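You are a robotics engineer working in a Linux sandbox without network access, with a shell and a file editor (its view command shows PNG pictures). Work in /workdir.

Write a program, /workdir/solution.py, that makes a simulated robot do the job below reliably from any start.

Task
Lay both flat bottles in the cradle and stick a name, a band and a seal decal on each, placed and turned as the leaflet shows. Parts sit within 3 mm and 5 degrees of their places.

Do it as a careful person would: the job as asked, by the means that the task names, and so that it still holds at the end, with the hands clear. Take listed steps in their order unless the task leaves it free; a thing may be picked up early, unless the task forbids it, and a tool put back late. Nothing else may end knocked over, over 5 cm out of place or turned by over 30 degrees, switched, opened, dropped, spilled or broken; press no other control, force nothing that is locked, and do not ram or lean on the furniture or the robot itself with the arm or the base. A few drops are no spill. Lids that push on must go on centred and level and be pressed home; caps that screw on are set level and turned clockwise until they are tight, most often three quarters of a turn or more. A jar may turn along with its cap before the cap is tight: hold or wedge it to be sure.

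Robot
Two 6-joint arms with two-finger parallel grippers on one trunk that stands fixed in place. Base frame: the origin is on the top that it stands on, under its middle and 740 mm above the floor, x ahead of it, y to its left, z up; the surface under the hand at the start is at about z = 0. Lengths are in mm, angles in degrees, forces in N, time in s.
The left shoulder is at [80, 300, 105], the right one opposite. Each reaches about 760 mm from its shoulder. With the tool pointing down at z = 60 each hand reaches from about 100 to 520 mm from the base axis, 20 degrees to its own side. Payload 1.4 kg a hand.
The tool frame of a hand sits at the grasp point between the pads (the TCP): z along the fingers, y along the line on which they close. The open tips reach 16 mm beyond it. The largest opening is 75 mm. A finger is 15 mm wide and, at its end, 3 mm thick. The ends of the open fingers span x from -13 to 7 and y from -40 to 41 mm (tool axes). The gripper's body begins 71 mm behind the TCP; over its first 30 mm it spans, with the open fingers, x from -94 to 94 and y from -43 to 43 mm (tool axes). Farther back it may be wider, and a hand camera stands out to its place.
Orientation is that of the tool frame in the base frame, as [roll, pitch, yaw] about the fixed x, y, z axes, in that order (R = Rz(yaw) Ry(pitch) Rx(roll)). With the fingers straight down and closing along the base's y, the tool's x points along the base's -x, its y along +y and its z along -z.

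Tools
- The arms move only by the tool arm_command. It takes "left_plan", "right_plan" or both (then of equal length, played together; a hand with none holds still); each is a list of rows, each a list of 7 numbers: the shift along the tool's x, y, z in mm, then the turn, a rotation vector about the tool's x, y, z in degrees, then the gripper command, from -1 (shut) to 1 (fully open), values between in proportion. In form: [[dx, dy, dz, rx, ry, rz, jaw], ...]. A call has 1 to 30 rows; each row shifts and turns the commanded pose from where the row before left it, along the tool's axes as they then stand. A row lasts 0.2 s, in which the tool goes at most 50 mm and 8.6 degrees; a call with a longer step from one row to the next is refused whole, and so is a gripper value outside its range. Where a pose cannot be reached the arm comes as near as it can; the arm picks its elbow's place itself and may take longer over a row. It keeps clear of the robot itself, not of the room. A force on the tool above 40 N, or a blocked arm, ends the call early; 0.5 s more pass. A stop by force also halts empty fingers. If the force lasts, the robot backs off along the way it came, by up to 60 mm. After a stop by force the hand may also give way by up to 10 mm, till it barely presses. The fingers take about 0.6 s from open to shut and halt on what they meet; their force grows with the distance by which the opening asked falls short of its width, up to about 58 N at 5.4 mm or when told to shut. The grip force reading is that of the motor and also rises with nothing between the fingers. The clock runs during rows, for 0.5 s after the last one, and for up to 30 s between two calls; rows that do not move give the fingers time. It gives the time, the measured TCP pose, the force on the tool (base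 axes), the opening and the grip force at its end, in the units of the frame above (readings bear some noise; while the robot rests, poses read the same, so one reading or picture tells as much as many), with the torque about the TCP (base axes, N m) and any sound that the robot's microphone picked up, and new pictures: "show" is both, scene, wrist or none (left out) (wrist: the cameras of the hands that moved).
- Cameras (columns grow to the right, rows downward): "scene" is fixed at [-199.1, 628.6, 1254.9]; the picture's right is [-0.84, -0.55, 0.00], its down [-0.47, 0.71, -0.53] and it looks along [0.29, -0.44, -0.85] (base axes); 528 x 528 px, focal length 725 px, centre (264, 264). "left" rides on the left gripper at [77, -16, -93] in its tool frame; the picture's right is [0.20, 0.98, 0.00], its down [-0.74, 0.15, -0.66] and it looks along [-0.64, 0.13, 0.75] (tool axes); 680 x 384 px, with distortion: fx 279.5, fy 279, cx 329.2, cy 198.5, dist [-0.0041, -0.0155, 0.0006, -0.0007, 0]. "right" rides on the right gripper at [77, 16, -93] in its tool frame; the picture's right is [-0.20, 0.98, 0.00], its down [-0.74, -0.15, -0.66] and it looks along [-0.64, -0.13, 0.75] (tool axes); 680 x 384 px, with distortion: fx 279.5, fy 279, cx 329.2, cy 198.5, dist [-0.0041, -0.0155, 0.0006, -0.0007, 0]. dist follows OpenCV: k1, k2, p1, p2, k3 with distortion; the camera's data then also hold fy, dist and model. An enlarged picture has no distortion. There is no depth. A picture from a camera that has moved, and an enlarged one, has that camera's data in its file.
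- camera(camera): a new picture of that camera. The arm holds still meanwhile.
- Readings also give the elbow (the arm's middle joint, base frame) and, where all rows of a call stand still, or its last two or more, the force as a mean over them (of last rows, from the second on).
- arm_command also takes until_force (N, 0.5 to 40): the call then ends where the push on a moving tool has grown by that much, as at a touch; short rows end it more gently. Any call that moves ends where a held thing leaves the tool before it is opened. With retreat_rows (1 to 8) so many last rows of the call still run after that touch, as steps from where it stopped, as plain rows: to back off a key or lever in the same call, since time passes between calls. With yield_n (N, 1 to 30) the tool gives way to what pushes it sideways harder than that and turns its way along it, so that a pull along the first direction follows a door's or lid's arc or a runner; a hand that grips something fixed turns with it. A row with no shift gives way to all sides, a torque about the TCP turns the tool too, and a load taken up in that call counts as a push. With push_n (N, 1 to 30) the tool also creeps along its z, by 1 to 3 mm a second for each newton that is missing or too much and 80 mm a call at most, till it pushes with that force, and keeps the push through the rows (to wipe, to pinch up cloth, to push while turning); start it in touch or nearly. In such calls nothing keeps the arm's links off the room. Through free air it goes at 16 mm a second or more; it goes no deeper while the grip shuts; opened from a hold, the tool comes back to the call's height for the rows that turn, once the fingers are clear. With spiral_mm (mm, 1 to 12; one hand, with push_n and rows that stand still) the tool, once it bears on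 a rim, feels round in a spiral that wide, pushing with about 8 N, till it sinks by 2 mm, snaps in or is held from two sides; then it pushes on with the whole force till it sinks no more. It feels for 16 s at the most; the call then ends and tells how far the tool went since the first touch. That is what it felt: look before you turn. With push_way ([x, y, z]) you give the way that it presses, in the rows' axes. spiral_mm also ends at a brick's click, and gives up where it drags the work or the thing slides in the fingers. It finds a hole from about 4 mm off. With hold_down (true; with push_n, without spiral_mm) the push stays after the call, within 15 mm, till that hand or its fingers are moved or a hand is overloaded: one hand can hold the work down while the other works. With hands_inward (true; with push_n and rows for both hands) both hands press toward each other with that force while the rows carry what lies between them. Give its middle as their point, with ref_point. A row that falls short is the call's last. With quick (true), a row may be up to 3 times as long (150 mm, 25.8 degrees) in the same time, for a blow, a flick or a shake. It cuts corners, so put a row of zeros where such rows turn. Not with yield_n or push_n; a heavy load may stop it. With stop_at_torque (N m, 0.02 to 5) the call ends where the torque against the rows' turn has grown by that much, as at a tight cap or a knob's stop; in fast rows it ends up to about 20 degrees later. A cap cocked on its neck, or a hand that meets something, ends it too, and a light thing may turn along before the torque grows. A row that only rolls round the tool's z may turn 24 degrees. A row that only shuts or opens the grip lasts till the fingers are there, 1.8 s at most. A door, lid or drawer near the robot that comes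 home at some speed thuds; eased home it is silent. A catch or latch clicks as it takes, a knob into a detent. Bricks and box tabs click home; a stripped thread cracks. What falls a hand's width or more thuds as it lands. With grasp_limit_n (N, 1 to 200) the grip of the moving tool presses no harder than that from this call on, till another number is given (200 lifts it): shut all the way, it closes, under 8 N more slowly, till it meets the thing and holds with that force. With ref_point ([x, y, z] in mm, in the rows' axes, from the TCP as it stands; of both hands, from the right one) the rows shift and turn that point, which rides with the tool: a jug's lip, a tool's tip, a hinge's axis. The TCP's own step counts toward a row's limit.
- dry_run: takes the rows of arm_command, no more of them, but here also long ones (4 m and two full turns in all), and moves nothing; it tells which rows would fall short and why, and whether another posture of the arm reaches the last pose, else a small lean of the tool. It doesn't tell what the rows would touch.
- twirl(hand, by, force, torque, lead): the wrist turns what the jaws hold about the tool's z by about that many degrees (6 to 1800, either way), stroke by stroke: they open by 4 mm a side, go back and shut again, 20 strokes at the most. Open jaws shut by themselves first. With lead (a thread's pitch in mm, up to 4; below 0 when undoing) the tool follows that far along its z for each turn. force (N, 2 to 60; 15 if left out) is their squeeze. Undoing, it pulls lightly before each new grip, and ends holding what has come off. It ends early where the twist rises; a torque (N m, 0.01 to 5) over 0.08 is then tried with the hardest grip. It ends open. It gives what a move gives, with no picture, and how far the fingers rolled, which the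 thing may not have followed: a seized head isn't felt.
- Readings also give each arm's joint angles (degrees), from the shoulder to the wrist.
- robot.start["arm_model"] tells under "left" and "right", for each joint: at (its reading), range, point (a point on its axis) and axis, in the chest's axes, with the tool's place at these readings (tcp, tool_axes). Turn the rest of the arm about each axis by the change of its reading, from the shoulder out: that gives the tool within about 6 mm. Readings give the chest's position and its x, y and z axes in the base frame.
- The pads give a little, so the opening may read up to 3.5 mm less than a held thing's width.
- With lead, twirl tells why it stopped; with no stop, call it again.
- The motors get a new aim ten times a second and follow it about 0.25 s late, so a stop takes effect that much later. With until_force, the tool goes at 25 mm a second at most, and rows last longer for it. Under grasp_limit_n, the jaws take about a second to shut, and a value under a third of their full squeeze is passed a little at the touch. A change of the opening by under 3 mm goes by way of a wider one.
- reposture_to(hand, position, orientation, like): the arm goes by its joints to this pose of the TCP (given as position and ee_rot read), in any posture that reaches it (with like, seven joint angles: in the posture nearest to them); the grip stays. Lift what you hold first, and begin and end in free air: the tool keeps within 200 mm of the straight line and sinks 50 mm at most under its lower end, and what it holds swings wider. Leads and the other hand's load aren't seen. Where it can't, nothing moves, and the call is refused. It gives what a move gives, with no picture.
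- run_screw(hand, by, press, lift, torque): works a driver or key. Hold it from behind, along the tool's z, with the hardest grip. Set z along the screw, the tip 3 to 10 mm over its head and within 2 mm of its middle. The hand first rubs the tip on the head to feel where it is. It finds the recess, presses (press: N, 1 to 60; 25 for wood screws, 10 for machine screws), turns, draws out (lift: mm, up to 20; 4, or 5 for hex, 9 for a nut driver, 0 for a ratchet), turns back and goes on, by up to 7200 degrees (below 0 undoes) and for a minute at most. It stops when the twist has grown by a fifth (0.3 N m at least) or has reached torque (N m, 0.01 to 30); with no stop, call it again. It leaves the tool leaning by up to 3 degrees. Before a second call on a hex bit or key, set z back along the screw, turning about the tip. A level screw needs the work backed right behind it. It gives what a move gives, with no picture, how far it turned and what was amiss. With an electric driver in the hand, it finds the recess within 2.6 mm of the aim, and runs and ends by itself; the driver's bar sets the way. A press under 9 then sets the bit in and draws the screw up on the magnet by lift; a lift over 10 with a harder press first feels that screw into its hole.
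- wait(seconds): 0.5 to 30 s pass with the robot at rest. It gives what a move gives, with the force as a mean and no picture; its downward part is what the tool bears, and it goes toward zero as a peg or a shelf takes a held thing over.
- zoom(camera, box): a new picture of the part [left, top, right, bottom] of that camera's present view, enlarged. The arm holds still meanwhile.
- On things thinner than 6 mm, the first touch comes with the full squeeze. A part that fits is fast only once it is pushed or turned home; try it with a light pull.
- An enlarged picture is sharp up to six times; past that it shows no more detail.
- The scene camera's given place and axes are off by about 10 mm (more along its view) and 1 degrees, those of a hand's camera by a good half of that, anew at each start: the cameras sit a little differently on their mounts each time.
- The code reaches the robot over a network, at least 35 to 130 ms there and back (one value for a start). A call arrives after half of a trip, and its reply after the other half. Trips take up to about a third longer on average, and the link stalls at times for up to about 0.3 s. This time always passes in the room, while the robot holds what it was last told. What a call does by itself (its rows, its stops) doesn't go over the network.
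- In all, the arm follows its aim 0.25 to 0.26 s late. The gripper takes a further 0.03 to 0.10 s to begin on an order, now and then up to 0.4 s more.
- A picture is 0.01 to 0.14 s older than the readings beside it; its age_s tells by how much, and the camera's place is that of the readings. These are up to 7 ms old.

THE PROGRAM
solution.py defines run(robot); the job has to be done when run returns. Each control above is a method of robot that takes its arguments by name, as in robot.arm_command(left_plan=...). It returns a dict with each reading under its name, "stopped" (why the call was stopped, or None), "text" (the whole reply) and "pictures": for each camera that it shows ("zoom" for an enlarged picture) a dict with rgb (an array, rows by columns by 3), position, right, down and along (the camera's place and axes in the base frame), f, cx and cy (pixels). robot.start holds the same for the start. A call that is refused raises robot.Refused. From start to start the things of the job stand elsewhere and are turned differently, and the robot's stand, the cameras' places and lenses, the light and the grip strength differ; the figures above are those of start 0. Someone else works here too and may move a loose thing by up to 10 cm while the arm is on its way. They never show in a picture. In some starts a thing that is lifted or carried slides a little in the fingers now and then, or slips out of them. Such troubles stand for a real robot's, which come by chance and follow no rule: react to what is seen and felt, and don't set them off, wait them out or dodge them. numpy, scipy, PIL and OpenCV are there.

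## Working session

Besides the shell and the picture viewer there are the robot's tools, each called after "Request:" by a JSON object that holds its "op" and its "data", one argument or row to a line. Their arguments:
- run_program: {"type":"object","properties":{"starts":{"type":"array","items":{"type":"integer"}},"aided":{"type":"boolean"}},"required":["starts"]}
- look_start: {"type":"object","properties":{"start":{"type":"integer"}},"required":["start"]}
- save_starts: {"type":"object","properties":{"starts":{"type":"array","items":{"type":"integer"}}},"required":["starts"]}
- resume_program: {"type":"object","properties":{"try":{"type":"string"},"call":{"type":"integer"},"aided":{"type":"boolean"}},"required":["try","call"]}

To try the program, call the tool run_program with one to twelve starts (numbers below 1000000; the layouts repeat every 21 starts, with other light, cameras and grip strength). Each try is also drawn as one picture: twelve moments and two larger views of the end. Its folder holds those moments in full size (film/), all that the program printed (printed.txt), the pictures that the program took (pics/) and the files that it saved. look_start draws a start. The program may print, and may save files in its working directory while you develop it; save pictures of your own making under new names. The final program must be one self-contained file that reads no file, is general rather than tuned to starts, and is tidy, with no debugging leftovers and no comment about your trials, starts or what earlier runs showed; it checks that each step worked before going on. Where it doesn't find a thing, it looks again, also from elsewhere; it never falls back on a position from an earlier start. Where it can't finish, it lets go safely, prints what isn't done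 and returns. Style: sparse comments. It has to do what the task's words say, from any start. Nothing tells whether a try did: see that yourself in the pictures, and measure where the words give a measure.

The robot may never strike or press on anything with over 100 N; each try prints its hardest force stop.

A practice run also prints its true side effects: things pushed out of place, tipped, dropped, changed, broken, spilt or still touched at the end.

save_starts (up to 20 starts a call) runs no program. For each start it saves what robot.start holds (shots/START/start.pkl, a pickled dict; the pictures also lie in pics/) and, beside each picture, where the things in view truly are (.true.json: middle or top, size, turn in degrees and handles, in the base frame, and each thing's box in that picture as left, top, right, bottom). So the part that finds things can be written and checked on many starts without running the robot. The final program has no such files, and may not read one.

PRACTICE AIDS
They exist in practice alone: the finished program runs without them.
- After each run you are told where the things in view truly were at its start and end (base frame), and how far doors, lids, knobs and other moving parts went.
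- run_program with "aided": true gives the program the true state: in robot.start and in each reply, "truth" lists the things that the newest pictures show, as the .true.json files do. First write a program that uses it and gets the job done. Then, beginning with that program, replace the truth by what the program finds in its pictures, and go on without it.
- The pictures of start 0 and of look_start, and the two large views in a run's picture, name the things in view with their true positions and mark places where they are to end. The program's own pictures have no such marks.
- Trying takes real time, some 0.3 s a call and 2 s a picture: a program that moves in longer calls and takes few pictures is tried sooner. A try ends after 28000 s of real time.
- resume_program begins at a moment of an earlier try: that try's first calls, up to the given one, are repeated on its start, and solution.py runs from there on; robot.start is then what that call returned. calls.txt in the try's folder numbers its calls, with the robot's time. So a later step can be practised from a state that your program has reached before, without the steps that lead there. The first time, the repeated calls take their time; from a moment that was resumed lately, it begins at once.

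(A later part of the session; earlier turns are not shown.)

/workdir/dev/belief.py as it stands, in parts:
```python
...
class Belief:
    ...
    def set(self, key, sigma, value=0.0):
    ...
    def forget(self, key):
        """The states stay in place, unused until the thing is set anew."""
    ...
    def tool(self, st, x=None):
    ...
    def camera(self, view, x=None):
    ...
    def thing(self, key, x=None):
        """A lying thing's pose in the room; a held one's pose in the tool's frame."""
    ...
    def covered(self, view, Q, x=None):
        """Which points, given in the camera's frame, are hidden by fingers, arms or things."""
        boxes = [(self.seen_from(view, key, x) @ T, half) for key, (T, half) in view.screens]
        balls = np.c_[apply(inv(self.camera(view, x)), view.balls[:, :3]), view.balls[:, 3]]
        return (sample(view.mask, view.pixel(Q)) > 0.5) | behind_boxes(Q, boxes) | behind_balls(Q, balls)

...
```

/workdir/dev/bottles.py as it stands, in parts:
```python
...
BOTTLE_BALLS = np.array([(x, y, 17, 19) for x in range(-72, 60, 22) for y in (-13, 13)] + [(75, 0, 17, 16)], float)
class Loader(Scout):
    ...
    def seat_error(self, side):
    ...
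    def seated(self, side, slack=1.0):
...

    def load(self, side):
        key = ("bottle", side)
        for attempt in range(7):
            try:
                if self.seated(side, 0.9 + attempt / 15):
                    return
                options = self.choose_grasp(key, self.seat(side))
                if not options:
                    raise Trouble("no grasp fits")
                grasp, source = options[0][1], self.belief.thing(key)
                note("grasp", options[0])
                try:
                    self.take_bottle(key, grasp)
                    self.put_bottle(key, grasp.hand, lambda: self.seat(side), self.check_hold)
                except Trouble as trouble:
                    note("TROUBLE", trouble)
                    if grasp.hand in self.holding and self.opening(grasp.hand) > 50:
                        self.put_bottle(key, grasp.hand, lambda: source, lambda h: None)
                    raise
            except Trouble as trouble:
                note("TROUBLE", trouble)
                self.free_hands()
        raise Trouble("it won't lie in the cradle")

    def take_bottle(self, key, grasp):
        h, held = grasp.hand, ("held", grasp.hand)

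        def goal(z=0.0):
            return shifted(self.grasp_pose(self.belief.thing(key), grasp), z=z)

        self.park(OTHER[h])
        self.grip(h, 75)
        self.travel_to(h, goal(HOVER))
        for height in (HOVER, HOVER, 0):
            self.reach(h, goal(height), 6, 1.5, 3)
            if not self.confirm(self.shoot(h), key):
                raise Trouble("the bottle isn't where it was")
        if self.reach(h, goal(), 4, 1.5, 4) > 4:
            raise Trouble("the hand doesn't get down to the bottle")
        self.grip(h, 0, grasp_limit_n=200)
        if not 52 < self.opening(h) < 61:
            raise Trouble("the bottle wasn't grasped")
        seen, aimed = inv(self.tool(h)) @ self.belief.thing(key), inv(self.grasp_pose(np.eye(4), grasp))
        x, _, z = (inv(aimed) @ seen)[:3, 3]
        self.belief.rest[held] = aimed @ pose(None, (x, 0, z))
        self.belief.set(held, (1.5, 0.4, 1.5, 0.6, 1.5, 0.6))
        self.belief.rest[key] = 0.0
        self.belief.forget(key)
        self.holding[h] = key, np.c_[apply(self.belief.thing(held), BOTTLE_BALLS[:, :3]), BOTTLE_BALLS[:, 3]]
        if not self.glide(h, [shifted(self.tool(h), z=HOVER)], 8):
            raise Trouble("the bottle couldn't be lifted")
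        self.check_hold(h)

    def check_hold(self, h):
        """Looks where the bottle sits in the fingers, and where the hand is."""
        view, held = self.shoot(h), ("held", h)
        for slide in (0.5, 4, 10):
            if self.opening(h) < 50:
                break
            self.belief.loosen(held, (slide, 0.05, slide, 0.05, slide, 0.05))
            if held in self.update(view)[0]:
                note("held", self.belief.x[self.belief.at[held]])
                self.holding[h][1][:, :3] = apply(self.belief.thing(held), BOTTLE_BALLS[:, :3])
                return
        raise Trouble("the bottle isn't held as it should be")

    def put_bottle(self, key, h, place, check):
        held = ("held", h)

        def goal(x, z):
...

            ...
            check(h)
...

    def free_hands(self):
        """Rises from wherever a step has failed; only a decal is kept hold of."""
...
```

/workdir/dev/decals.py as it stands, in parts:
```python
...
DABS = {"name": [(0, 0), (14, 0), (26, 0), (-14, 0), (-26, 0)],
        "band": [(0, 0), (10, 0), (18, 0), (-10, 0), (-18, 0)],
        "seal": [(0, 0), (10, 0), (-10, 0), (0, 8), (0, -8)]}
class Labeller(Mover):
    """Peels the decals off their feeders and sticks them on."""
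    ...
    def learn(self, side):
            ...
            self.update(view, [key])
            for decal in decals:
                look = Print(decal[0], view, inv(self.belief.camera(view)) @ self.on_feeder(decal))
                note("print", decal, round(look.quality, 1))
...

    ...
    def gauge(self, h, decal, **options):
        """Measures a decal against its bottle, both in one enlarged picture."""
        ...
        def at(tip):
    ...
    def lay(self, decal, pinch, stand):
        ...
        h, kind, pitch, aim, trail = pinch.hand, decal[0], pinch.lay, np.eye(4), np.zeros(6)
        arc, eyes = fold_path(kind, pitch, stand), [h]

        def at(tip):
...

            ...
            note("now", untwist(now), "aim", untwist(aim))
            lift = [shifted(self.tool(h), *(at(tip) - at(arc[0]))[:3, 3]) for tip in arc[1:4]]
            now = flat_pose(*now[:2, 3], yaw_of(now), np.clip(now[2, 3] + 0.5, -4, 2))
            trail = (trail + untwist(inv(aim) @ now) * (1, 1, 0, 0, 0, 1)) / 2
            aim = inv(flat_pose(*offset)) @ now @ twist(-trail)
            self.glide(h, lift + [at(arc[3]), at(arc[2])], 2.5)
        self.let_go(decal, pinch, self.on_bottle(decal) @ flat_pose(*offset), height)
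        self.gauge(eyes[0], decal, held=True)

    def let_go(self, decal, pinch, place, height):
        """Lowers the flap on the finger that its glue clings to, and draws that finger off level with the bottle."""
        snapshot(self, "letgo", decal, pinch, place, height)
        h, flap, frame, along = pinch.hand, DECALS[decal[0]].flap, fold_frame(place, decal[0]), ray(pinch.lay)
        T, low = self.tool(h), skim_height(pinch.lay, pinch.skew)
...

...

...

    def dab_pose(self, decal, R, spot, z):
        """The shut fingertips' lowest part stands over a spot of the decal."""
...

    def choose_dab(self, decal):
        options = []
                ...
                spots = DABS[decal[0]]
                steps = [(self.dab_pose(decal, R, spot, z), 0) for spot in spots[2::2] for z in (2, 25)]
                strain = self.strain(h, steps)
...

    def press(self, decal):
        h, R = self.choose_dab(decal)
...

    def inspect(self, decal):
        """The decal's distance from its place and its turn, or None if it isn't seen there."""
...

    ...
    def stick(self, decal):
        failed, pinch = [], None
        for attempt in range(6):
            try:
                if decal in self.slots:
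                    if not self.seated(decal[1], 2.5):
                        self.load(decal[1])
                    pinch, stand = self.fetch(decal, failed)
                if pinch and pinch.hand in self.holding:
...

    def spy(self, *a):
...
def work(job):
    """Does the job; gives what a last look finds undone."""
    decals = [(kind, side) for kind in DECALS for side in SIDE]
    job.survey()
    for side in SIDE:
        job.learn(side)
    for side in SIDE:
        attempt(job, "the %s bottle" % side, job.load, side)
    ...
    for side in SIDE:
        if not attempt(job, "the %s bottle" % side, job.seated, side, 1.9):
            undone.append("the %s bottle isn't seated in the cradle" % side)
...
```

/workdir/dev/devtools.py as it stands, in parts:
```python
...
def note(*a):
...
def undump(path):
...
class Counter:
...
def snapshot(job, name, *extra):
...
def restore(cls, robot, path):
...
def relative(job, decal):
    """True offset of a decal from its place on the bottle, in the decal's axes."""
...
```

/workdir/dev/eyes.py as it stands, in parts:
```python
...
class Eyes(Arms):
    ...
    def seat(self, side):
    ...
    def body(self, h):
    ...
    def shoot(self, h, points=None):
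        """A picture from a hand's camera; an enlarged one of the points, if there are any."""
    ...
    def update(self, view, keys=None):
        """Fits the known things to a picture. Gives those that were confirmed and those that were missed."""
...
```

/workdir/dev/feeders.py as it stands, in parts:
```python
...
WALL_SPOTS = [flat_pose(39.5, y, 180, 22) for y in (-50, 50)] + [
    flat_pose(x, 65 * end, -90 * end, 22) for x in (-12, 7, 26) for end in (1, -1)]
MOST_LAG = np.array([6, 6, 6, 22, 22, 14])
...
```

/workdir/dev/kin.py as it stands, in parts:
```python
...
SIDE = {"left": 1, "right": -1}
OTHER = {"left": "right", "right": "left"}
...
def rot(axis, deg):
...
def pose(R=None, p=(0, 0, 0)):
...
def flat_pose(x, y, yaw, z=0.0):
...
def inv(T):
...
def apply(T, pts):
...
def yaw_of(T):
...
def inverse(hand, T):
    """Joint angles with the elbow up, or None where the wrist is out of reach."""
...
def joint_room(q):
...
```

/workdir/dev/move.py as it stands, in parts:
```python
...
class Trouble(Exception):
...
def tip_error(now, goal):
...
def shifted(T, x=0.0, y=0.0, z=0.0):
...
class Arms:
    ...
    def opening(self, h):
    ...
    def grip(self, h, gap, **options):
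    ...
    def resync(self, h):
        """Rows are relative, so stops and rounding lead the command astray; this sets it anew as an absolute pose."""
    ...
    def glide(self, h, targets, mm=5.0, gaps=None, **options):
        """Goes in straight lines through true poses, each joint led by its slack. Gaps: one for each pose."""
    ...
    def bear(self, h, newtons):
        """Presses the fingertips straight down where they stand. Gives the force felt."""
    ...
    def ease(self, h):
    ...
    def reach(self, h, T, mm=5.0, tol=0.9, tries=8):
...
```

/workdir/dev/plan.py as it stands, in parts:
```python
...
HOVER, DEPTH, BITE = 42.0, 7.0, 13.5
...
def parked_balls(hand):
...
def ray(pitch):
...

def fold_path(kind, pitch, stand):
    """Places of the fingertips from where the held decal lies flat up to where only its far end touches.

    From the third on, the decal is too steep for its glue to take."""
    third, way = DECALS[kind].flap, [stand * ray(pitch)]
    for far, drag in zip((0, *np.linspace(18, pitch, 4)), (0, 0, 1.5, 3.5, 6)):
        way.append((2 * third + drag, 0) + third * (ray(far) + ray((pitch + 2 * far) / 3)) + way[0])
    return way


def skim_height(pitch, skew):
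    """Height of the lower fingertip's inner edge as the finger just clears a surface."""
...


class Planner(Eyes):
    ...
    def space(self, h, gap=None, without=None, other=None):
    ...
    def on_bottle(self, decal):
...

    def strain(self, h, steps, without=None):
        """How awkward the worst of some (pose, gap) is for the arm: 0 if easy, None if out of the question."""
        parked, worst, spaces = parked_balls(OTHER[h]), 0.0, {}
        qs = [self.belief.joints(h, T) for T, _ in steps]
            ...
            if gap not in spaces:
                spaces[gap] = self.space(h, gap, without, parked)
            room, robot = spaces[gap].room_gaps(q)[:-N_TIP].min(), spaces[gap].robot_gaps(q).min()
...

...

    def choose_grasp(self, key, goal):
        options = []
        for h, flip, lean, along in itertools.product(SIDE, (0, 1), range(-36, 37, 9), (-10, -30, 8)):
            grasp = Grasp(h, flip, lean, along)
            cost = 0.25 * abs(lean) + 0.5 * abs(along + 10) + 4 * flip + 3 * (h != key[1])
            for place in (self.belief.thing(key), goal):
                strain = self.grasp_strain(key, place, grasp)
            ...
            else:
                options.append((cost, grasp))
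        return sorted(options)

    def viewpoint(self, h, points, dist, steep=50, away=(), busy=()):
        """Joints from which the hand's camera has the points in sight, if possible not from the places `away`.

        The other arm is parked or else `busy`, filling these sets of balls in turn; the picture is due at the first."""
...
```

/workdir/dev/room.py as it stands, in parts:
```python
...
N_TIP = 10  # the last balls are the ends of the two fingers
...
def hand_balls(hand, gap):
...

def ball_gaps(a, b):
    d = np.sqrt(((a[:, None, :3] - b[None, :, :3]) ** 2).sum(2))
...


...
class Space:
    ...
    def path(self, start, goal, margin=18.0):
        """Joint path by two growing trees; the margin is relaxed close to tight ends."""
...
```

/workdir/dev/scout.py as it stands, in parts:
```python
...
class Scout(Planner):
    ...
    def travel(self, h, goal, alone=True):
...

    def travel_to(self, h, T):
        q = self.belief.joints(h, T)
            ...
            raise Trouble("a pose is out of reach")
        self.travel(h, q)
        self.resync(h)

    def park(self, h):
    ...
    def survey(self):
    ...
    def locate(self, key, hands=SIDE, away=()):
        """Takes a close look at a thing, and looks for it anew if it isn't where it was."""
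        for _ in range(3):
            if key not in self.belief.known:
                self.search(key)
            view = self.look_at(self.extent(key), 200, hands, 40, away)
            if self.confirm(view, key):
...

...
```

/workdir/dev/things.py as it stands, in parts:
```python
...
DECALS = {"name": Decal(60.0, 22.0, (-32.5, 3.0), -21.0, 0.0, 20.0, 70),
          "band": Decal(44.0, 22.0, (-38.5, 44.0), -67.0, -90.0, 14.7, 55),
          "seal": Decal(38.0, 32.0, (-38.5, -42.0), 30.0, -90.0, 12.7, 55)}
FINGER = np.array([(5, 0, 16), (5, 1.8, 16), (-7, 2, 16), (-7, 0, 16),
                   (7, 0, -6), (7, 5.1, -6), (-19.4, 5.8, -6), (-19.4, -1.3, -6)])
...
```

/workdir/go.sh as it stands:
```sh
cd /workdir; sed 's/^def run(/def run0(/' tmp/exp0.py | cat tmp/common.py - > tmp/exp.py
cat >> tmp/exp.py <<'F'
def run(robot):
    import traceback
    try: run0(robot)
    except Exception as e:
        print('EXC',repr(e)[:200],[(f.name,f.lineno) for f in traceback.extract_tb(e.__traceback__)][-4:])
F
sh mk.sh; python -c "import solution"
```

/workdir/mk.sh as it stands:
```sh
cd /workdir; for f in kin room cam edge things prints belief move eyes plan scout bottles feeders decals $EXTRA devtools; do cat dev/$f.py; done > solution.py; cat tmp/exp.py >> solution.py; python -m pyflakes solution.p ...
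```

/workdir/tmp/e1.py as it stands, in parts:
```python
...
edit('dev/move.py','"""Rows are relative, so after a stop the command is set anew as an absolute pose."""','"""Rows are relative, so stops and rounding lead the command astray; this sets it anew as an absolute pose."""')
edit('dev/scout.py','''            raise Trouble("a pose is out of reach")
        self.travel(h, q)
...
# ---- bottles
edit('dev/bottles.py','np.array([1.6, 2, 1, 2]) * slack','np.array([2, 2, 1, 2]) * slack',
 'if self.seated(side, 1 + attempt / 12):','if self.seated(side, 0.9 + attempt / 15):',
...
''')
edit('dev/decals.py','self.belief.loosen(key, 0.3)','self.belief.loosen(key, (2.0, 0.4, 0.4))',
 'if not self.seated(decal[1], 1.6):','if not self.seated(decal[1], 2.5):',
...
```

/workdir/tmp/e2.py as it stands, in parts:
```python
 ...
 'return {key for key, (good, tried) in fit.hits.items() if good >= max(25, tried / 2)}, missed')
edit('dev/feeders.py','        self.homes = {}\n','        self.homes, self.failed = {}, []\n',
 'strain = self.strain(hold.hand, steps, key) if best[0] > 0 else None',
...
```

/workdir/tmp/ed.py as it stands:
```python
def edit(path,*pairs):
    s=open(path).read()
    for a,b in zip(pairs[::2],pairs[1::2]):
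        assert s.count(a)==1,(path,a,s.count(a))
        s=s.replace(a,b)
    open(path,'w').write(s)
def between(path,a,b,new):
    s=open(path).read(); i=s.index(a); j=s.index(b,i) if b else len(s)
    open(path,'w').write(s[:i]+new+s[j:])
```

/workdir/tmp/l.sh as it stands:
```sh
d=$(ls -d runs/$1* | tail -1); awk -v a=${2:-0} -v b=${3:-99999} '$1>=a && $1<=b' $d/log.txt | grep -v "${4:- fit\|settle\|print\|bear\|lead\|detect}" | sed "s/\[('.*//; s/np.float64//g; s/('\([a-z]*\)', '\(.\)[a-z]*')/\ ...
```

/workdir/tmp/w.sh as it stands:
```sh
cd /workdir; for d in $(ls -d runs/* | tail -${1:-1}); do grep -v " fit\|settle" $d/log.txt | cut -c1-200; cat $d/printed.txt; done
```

```bash
cd /workdir && cp -r dev dev_bak2 && python - <<'E'
import sys; sys.path.insert(0,'tmp')
from ed import *
edit('dev/room.py','''def ball_gaps(a, b):''','''def placed(T, balls):
    return np.c_[apply(T, balls[:, :3]), balls[:, 3]]


def ball_gaps(a, b):''')
edit('dev/plan.py','''def fold_path(kind, pitch, stand):
    """Places of the fingertips from where the held decal lies flat up to where only its far end touches.

    From the third on, the decal is too steep for its glue to take."""
    third, way = DECALS[kind].flap, [stand * ray(pitch)]
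    for far, drag in zip((0, *np.linspace(18, pitch, 4)), (0, 0, 1.5, 3.5, 6)):
        way.append((2 * third + drag, 0) + third * (ray(far) + ray((pitch + 2 * far) / 3)) + way[0])
''','''def fold_path(kind, pitch, stand, drag=6.0):
    """Places of the fingertips from where the held decal lies flat up to where only its far end touches.

    From the third on, the decal is too steep for its glue to take, and its far end lies up to `drag` farther on."""
    third, way = DECALS[kind].flap, [stand * ray(pitch)]
    for far, share in zip((0, *np.linspace(18, pitch, 4)), (0, 0, 0.25, 0.6, 1)):
        way.append((2 * third + share * drag, 0) + third * (ray(far) + ray((pitch + 2 * far) / 3)) + way[0])
''','''def skim_height(''','''def dab_pose(place, R, spot, z=0.0):
    """The shut fingertips' lowest part stands over a spot of a decal."""
    tips = np.r_[FINGER[:4], FINGER[:4] * (1, -1, 1)] @ R.T
    lowest = tips[tips[:, 2] < tips[:, 2].min() + 1].mean(0)
    return pose(R, apply(place, (*spot, z)) - lowest)


def skim_height(''','''    def strain(self, h, steps, without=None):''','''    def strain(self, h, steps, without=None, other=None):''',
'''        parked, worst, spaces = parked_balls(OTHER[h]), 0.0, {}''','''        other, worst, spaces = parked_balls(OTHER[h]) if other is None else other, 0.0, {}''',
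'''self.space(h, gap, without, parked)''','''self.space(h, gap, without, other)''',
'''range(-36, 37, 9), (-10, -30, 8)):''','''range(-36, 37, 9), (-10, -30, 8, -45, 16)):''',
'''    def choose_grasp(self, key, goal):
        options = []''','''    def choose_grasp(self, key, goal, failed):
        options = []''',
'''            for place in (self.belief.thing(key), goal):''','''            cost += sum(max(0, 12 - abs(g.lean - lean) / 3 - abs(g.along - along) / 3) for g in failed if g[:2] == grasp[:2])
            for place in (self.belief.thing(key), goal):''',
'''                options.append((cost, grasp))
        return sorted(options)
''','''                options.append((cost, grasp))
        if not options:
            raise Trouble("no grasp fits")
        note("grasp", min(options))
        return min(options)[1]
''')
edit('dev/scout.py','''    def travel_to(self, h, T):''','''    def travel_to(self, h, T, alone=True):''','''        self.travel(h, q)
        self.resync(h)''','''        self.travel(h, q, alone)
        self.resync(h)''')
between('dev/bottles.py','    def load(self, side):','    def take_bottle','''    def load(self, side, slack=0.9):
        """Brings a bottle to its seat; one that only lies too far forward in its bed is pushed home."""
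        key, failed = ("bottle", side), []
        for attempt in range(7):
            try:
                if self.seated(side, slack + attempt / 15):
                    return True
                grasp, source = self.choose_grasp(key, self.seat(side), failed), self.belief.thing(key)
                bedded = (np.abs(self.seat_error(side) - (7, 0, 0, 0)) < (10, 3, 1, 3)).all()
                try:
                    self.take_bottle(key, grasp)
                    if not bedded:
                        self.carry(grasp.hand, lambda: self.seat(side), self.check_hold)
                    self.set_down(key, grasp.hand, self.seat(side))
                except Trouble as trouble:
                    note("TROUBLE", trouble)
                    failed.append(grasp)
                    if grasp.hand in self.holding and self.opening(grasp.hand) > 50:
                        self.carry(grasp.hand, lambda: source, lambda h: None)
                        self.set_down(key, grasp.hand, source)
                    raise
            except Trouble as trouble:
                note("TROUBLE", trouble)
                self.free_hands()
        raise Trouble("it won't lie in the cradle")

''')
edit('dev/bottles.py','''        self.holding[h] = key, np.c_[apply(self.belief.thing(held), BOTTLE_BALLS[:, :3]), BOTTLE_BALLS[:, 3]]
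        if not self.glide(h, [shifted(self.tool(h), z=HOVER)], 8):
            raise Trouble("the bottle couldn't be lifted")
        self.check_hold(h)
''','''        self.holding[h] = key, placed(self.belief.thing(held), BOTTLE_BALLS)
''','''                self.holding[h][1][:, :3] = apply(self.belief.thing(held), BOTTLE_BALLS[:, :3])
''','''                self.holding[h][1][:] = placed(self.belief.thing(held), BOTTLE_BALLS)
''')
between('dev/bottles.py','    def put_bottle','    def free_hands','''    def carry(self, h, place, check):
        """Lifts the held bottle and brings it to just above a place."""
        def goal(x, z):
            return place() @ pose(None, (x, 0, z)) @ inv(self.belief.thing(("held", h)))

        if not self.glide(h, [shifted(self.tool(h), z=HOVER)], 8):
            raise Trouble("the bottle couldn't be lifted")
        check(h)
        self.travel_to(h, goal(3, HOVER))
        for x, z, tol in ((3, HOVER - 10, 2), (3, 22, 0.9), (1, 3, 0.9)):
            check(h)
            self.reach(h, goal(x, z), 4, tol, 5)
        check(h)

    def set_down(self, key, h, place):
        """Lowers the held bottle, draws it back against the stop at its heel, and lets go."""
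        B, held = self.belief, ("held", h)
        self.reach(h, place @ inv(B.thing(held)), 2, 0.8, 5)
        self.glide(h, [place @ pose(None, (-1.5, 0, 0)) @ inv(B.thing(held))], 1)
        T = self.tool(h) @ B.thing(held)
        self.grip(h, 75)
        del self.holding[h]
        B.forget(held)
        B.set(key, (1.5, 1.5, 1), (T[0, 3], T[1, 3], yaw_of(T)))
        B.rest[key] = float(place[2, 3])
        self.glide(h, [shifted(self.tool(h), z=HOVER)], 8)

''')
edit('dev/belief.py','np.c_[apply(inv(self.camera(view, x)), view.balls[:, :3]), view.balls[:, 3]]','placed(inv(self.camera(view, x)), view.balls)')
edit('dev/decals.py','''        arc, eyes = fold_path(kind, pitch, stand), [h]
''','''        arc, rise, eyes = fold_path(kind, pitch, stand), fold_path(kind, pitch, stand, -1), [h]
''','''            for _ in range(3):
                if self.bear(h, 5) > 3:
                    break
''','''            for _ in range(3):
                if self.bear(h, 5) > 3 or tip_error(self.tool(h), at(arc[0]))[2] > 6:
                    break
''','''for tip in arc[1:4]]
''','''for tip in (*rise[1:], rise[-1] + (0, 5))]
''','''            self.glide(h, lift + [at(arc[3]), at(arc[2])], 2.5)
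        self.let_go(decal, pinch, self.on_bottle(decal) @ flat_pose(*offset), height)
        self.gauge(eyes[0], decal, held=True)
''','''            self.glide(h, lift + [at(tip) for tip in (arc[-1] + (0, 4), *arc[:1:-1])], 3)
        snapshot(self, "letgo", decal, pinch, offset, height)
        self.finish(decal, pinch, flat_pose(*offset), height)

    def finish(self, decal, pinch, offset, height):
        """Lets go while the free hand holds the decal down, since the glue on the lower finger can drag it away."""
        h, free, spot = pinch.hand, OTHER[pinch.hand], (0.9 * DECALS[decal[0]].flap, 0)
        R = self.choose_pin(h, self.on_bottle(decal) @ offset, spot, DECALS[decal[0]].flap)
        if R is None:
            return self.let_go(decal, pinch, self.on_bottle(decal) @ offset, height)
        self.grip(free, 0)
        self.travel_to(free, standoff(dab_pose(self.on_bottle(decal) @ offset, R, spot)), False)
        self.update(self.shoot(free))
        down = dab_pose(self.on_bottle(decal) @ offset, R, spot)
        self.reach(free, shifted(down, z=7), 4, 1.2, 4)
        self.gauge(free, decal, held=True)
        self.dab(free, down, 10)
        self.spy("pinned", decal, h)
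        self.let_go(decal, pinch, self.on_bottle(decal) @ offset, height)
        self.ease(free)
        self.glide(free, [shifted(self.tool(free), z=7), standoff(down)], 5)

    def choose_pin(self, h, place, spot, flap):
        """How to turn the free hand so that it can press a spot of the decal that hand h holds and then leaves."""
        free, mine, options = OTHER[h], hand_balls(OTHER[h], 0), []
        ends = self.tool(h), shifted(self.tool(h), *place[:3, :3] @ (-flap, 0, 25))
        holder = np.concatenate([placed(T, hand_balls(h, 13)) for T in ends])
        for lean, toward, roll in itertools.product(range(0, 50, 12), range(0, 360, 30), range(0, 360, 30)):
            R = rot("z", toward) @ rot("y", lean) @ rot("z", roll - toward) @ rot("y", 180)
            poses = dab_pose(place, R, spot, 2), standoff(dab_pose(place, R, spot))
            gaps = np.min([ball_gaps(placed(T, mine), holder) for T in poses], 0)
            near = min(gaps[:-N_TIP].min(), gaps.min() + 7)
            room = joint_room(inverse(free, poses[0]))
            if near > 8 and room > 3 and (lean or not toward):
                strain = self.strain(free, [(T, 0) for T in poses], other=self.body(h) - (0, 0, 0, 12))
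                if strain is not None:
                    options.append((0.4 * lean + 0.5 * strain + max(20 - near, 0) + max(15 - room, 0), len(options), R,
                                    (lean, toward, roll, near, room, strain)))
        note("pin", len(options), options and min(options)[::3])
        return min(options)[2] if options else None
''','''        snapshot(self, "letgo", decal, pinch, place, height)
''','')
between('dev/decals.py','    def dab_pose','    def choose_dab','')
edit('dev/decals.py','(self.dab_pose(decal, R, spot, z), 0)','(dab_pose(self.on_bottle(decal), R, spot, z), 0)')
between('dev/decals.py','    def press(self','    def inspect','''    def dab(self, h, down, newtons):
        """Comes down from above to a pose, deeper if need be, and stays there pressing."""
        for depth in (0.5, 2.5, 4.5):
            rise = max(0, down[2, 3] + 7 - self.tool(h)[2, 3])
            self.glide(h, [shifted(self.tool(h), z=rise), shifted(down, z=7), shifted(down, z=-depth)], 3)
            if self.bear(h, newtons) > 0.58 * newtons:
                return True
            self.ease(h)
        return False

    def press(self, decal):
        h, R = self.choose_dab(decal)
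        note("dab", h, R[:, 2], R[:, 1])
        self.park(OTHER[h])
        self.grip(h, 0)
        self.travel_to(h, dab_pose(self.on_bottle(decal), R, (0, 0), 25))
        self.update(self.shoot(h))
        for spot in DABS[decal[0]]:
            if not self.dab(h, dab_pose(self.on_bottle(decal), R, spot), 12):
                raise Trouble("the decal couldn't be pressed on")
            self.ease(h)
        self.glide(h, [shifted(self.tool(h), z=30)], 5)

''')
edit('dev/plan.py','''def skim_height(''','''def standoff(T):
    return shifted(T @ pose(None, (0, 0, -40)), z=12)


def skim_height(''')
edit('dev/decals.py','''        failed, pinch = [], None
''','''        failed, pinch = [], None
        self.load(decal[1], 1.2)
''','''                    if not self.seated(decal[1], 2.5):
                        self.load(decal[1])
''','','''    decals = [(kind, side) for kind in DECALS for side in SIDE]
    job.survey()''','''    job.survey()''','''    for side in SIDE:
        attempt(job, "the %s bottle" % side, job.load, side)
''','''    loaded = [side for side in SIDE if attempt(job, "the %s bottle" % side, job.load, side)]
''','''    for side in SIDE:
        attempt(job, "the %s feeder" % side, job.present, side)''','''    for side in loaded:
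        attempt(job, "the %s feeder" % side, job.present, side)''','    for decal in decals:\n        attempt(','    for decal in itertools.product(DECALS, loaded):\n        attempt(',
'''        if not attempt(job, "the %s bottle" % side, job.seated, side, 1.9):''','''        if side not in loaded or not attempt(job, "the %s bottle" % side, job.load, side, 1.1):''')
edit('dev/feeders.py','for x in (-12, 7, 26) for end','for x in (-12, 7) for end')
E
ls runs/075*/letgo*; cat > tmp/p6.py <<'E'
import sys,glob,time; sys.path.insert(0,'dev')
from load import load; G=load('kin','room','cam','edge','things','prints','belief','move','eyes','plan','scout','bottles','feeders','decals','devtools'); globals().update(G)
for f in sorted(glob.glob('runs/075*/letgo*')):
    n,d=undump(f); J=Labeller.__new__(Labeller); J.__dict__.update(d)
    J.q=lambda h:J.cmd[h]; J.opening=lambda h:J.gap[h]
    decal,pinch,place,height=J.extra; t=time.time(); print(f[5:],decal,tuple(pinch),end=' ')
    J.choose_pin(pinch.hand,place,(0.9*DECALS[decal[0]].flap,0),DECALS[decal[0]].flap); 
print(time.time()-t)
E
python tmp/p6.py | sed 's/np.float64//g; s/\(\.[0-9]\)[0-9]*/\1/g'
```

```text
runs/075_start11/letgo_374.pkl
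runs/075_start11/letgo_455.pkl
runs/075_start11/letgo_528.pkl
runs/075_start11/letgo_620.pkl
runs/075_start11/letgo_707.pkl
runs/075_start11/letgo_819.pkl
runs/075_start2/letgo_1658.pkl
runs/075_start2/letgo_325.pkl
runs/075_start2/letgo_990.pkl
runs/075_start3/letgo_425.pkl
runs/075_start3/letgo_496.pkl
runs/075_start3/letgo_580.pkl
runs/075_start3/letgo_697.pkl
runs/075_start3/letgo_771.pkl
runs/075_start3/letgo_907.pkl
075_start11/letgo_374.pkl ('name', 'left') ('left', 0, 0, 50, 65) pin 18 ((9.5), (12, 330, 330, (17.4), 19.1, (4.4)))
075_start11/letgo_455.pkl ('name', 'right') ('left', 0, 0, 50, 60) pin 43 (4.8, (12, 0, 330, (21.1), 18.3, 0.0))
075_start11/letgo_528.pkl ('band', 'left') ('left', 1, 0, 50, 55) pin 49 ((14.3), (12, 270, 180, (17.6), 29.4, (14.4)))
075_start11/letgo_620.pkl ('band', 'right') ('left', 1, 0, 40, 45) pin 87 ((11.7), (12, 300, 180, (20.1), 27.8, (13.8)))
075_start11/letgo_707.pkl ('seal', 'left') ('left', 1, 0, 50, 50) pin 104 ((15.3), (12, 240, 0, (16.5), 29.8, (14.2)))
075_start11/letgo_819.pkl ('seal', 'right') ('left', 0, 0, 50, 40) pin 112 ((10.3), (12, 330, 30, (20.6), 22.0, (11.0)))
075_start2/letgo_1658.pkl ('seal', 'left') ('left', 1, 0, 50, 50) pin 99 ((12.1), (12, 240, 330, (15.3), 32.4, (5.3)))
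075_start2/letgo_325.pkl ('name', 'left') ('left', 0, 0, 50, 60) pin 35 ((11.2), (12, 0, 330, (20.4), 16.9, (12.8)))
075_start2/letgo_990.pkl ('band', 'left') ('left', 0, 0, 50, 50) pin 79 ((8.8), (12, 330, 0, (18.4), 27.1, (5.0)))
075_start3/letgo_425.pkl ('name', 'left') ('left', 0, 0, 50, 65) pin 25 (5.9, (12, 0, 330, (21.0), 17.2, 2.2))
075_start3/letgo_496.pkl ('name', 'right') ('right', 1, 0, 50, 70) pin 13 ((13.6), (24, 30, 30, (15.9), 21.1, 0.0))
075_start3/letgo_580.pkl ('band', 'left') ('left', 0, 0, 50, 50) pin 76 ((10.3), (12, 300, 30, (18.5), 32.4, (8.2)))
075_start3/letgo_697.pkl ('band', 'right') ('left', 1, -15, 45, 50) pin 83 ((7.1), (12, 210, 150, (23.6), 23.2, (4.6)))
075_start3/letgo_771.pkl ('seal', 'left') ('left', 1, 0, 50, 50) pin 91 ((16.8), (12, 240, 0, (15.4), 35.1, (14.8)))
075_start3/letgo_907.pkl ('seal', 'right') ('left', 0, 0, 50, 50) pin 72 ((13.3), (12, 300, 0, (15.8), 25.2, (8.9)))
0.5
```

```bash
cd /workdir && cat > tmp/exp0.py <<'E'
def run(robot):
    J=restore(Dev,robot,'/workdir/runs/075_start3/letgo_907.pkl')
    decal,pinch,place,height=J.extra
    J.finish(decal,pinch,inv(J.on_bottle(decal))@place,height)
    note(J.inspect(decal))
    J.press(decal)
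    note(J.inspect(decal))
E
sh go.sh
```

```text
(no output)
```

Request:
{"op": "resume_program", "data": {
  "try": "075_start3",
  "call": 907,
  "aided": true
}}

```text
start 3: the program ran to its end; ended at 1543 s after 44 calls; force stops 0; side effects: none; picture: runs/086_start3/film.png
truly, at the start (base frame, mm): flat red bottle middle [280.0, 294.0, 17.0], turned -98.0 degrees; band decal middle [129.0, 201.0, 75.0], turned 9.0 degrees; name decal middle [142.0, 161.0, 75.0], turned -81.0 degrees; blue seal decal middle [143.0, 116.0, 75.0], turned 9.0 degrees; flat red bottle middle [299.0, -386.0, 17.0], turned -103.0 degrees; band decal middle [274.0, -153.0, 75.0], turned -24.0 degrees; name decal middle [263.0, -193.0, 75.0], turned -114.0 degrees; green seal decal middle [239.0, -231.0, 75.0], turned -24.0 degrees; decal feeder middle [291.0, -209.0, 38.0], turned -114.0 degrees; name decal carton middle [560.0, -390.0, 35.0], turned -87.0 degrees; decal feeder middle [174.0, 163.0, 38.0], turned -81.0 degrees; decal squeegee middle [315.0, -60.0, 30.0], turned -90.0 degrees; leaflet middle [502.0, -46.0, 133.0], turned -86.0 degrees; seal decal carton middle [550.0, -565.0, 35.0], turned -95.0 degrees
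truly, at the end (base frame, mm): flat red bottle middle [167.0, 9.0, 43.0], turned -90.0 degrees; band decal middle [99.0, 9.0, 60.0], turned -90.0 degrees; name decal middle [147.0, 9.0, 60.0], turned -90.0 degrees; blue seal decal middle [197.0, 8.0, 60.0], turned -90.0 degrees; flat red bottle middle [172.0, -127.0, 43.0], turned -90.0 degrees; band decal middle [104.0, -127.0, 60.0], turned -90.0 degrees; name decal middle [152.0, -127.0, 60.0], turned -90.0 degrees; green seal decal middle [201.0, -128.0, 60.0], turned -90.0 degrees; decal feeder middle [319.0, -234.0, 38.0], turned -126.0 degrees; decal squeegee middle [315.0, -60.0, 30.0], turned -90.0 degrees; leaflet middle [502.0, -46.0, 133.0], turned -86.0 degrees; decal feeder middle [280.0, 155.0, 38.0], turned -126.0 degrees; name decal carton middle [560.0, -390.0, 35.0], turned -87.0 degrees
```

```bash
cd /workdir && sh tmp/w.sh 1; ls runs/086*/ov
```

```text
907 pin 69 (np.float64(15.838793386605408), (12, 300, 0, np.float64(14.213005079686958), 25.218606875182118, np.float64(10.503596932584731)))
913 measure r ('seal', 'right') 0.56 [ 0.89 -1.16  1.92] 0.5 true ([3.0, -1.0], 0, 65.0, 0) [('blue seal ', [197.0, 8.0, 60.0], -90.0, 0), ('green seal', [201.0, -130.0, 65.0], -90.0, 0)]
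915   bear [0.8, 0.2, 10.7] [ 0.3 -1.3 -1.7 -0.5 -0.1  0.1]
916 spy pinned ([201, -130, 65], -90.0, 0) gap 0.3 tip [ 192.8 -120.1   64.4] F [-0.4, -0.3, -0.1]
916 let go [-3.44  4.3 ] 8.0 37 9 [-6.89  1.41] [[-6.9, 1.4], [-6.9, 1.4], [-6.9, 1.4], [-16.7, 1.4]]
917 spy down ([201, -130, 65], -90.0, 0) gap 0.3 tip [ 192.8 -120.1   64.4] F [-0.4, -0.3, -0.1]
919 spy open ([201, -129, 64], -90.0, 0) gap 8.8 tip [ 192.5 -120.7   64.4] F [-0.1, -0.6, -0.6]
921 spy off ([201, -128, 60], -90.0, 0) gap 8.8 tip [ 192.4 -112.    64.4] F [0.5, -1.0, 0.1]
928 measure r ('seal', 'right') 0.97 [ 1.05 -1.23  0.16] 1.0 true ([1.0, -1.0], 0, 60.0, 0) [('blue seal ', [197.0, 8.0, 60.0], -90.0, 0), ('green seal', [201.0, -128.0, 60.0], -90.0, 0)]
928 (1.6199811697077449, np.float64(0.15571303836122696))
928 dab right [ 0. -0. -1.] [0.01 1.   0.  ]
934   bear [0.1, 0.1, 14.5] [ 0.5 -0.7 -1.  -0.2 -0.1 -0.1]
937   bear [0.9, 0.2, 14.5] [-0.3 -0.2 -0.9 -0.2 -0.1  0.2]
940   bear [1.4, 0.5, 14.5] [ 0.8 -1.  -1.  -0.3 -0.1 -0.1]
943   bear [-0.4, 0.2, 12.7] [-0.1 -0.7 -1.  -0.2 -0.   0. ]
946   bear [0.5, 0.8, 15.4] [ 0.8 -1.1 -0.9 -0.2 -0.2 -0.1]
951 measure r ('seal', 'right') 0.97 [ 1.09 -1.23  0.13] 1.0 true ([1.0, -1.0], 0, 60.0, 0) [('blue seal ', [197.0, 8.0, 60.0], -90.0, 0), ('green seal', [201.0, -128.0, 60.0], -90.0, 0)]
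951 (1.643778986675838, np.float64(0.13035893797305603))
911.jpg
913.jpg
913match.jpg
916spy_pinned.jpg
917spy_down.jpg
919spy_open.jpg
921spy_off.jpg
927.jpg
928.jpg
928match.jpg
932.jpg
950.jpg
951.jpg
951match.jpg
```

```bash
cd /workdir && python - <<'E'
import sys; sys.path.insert(0,'tmp')
from ed import *
edit('dev/decals.py','''        self.gauge(free, decal, held=True)
''','')
E
cat > tmp/whole.py <<'E'
def run(robot):
    J=Labeller(Counter(robot))
    print(work(J))
    for h in SIDE: J.park(h)
    r=J.robot.camera(camera='scene')
    print('calls',J.robot.n,'t',r['t'],'truth',[(k[0]+s[0],relative(J,(k,s))) for k in DECALS for s in SIDE])
E
cp tmp/whole.py tmp/exp0.py; sh go.sh
```

```text
(no output)
```

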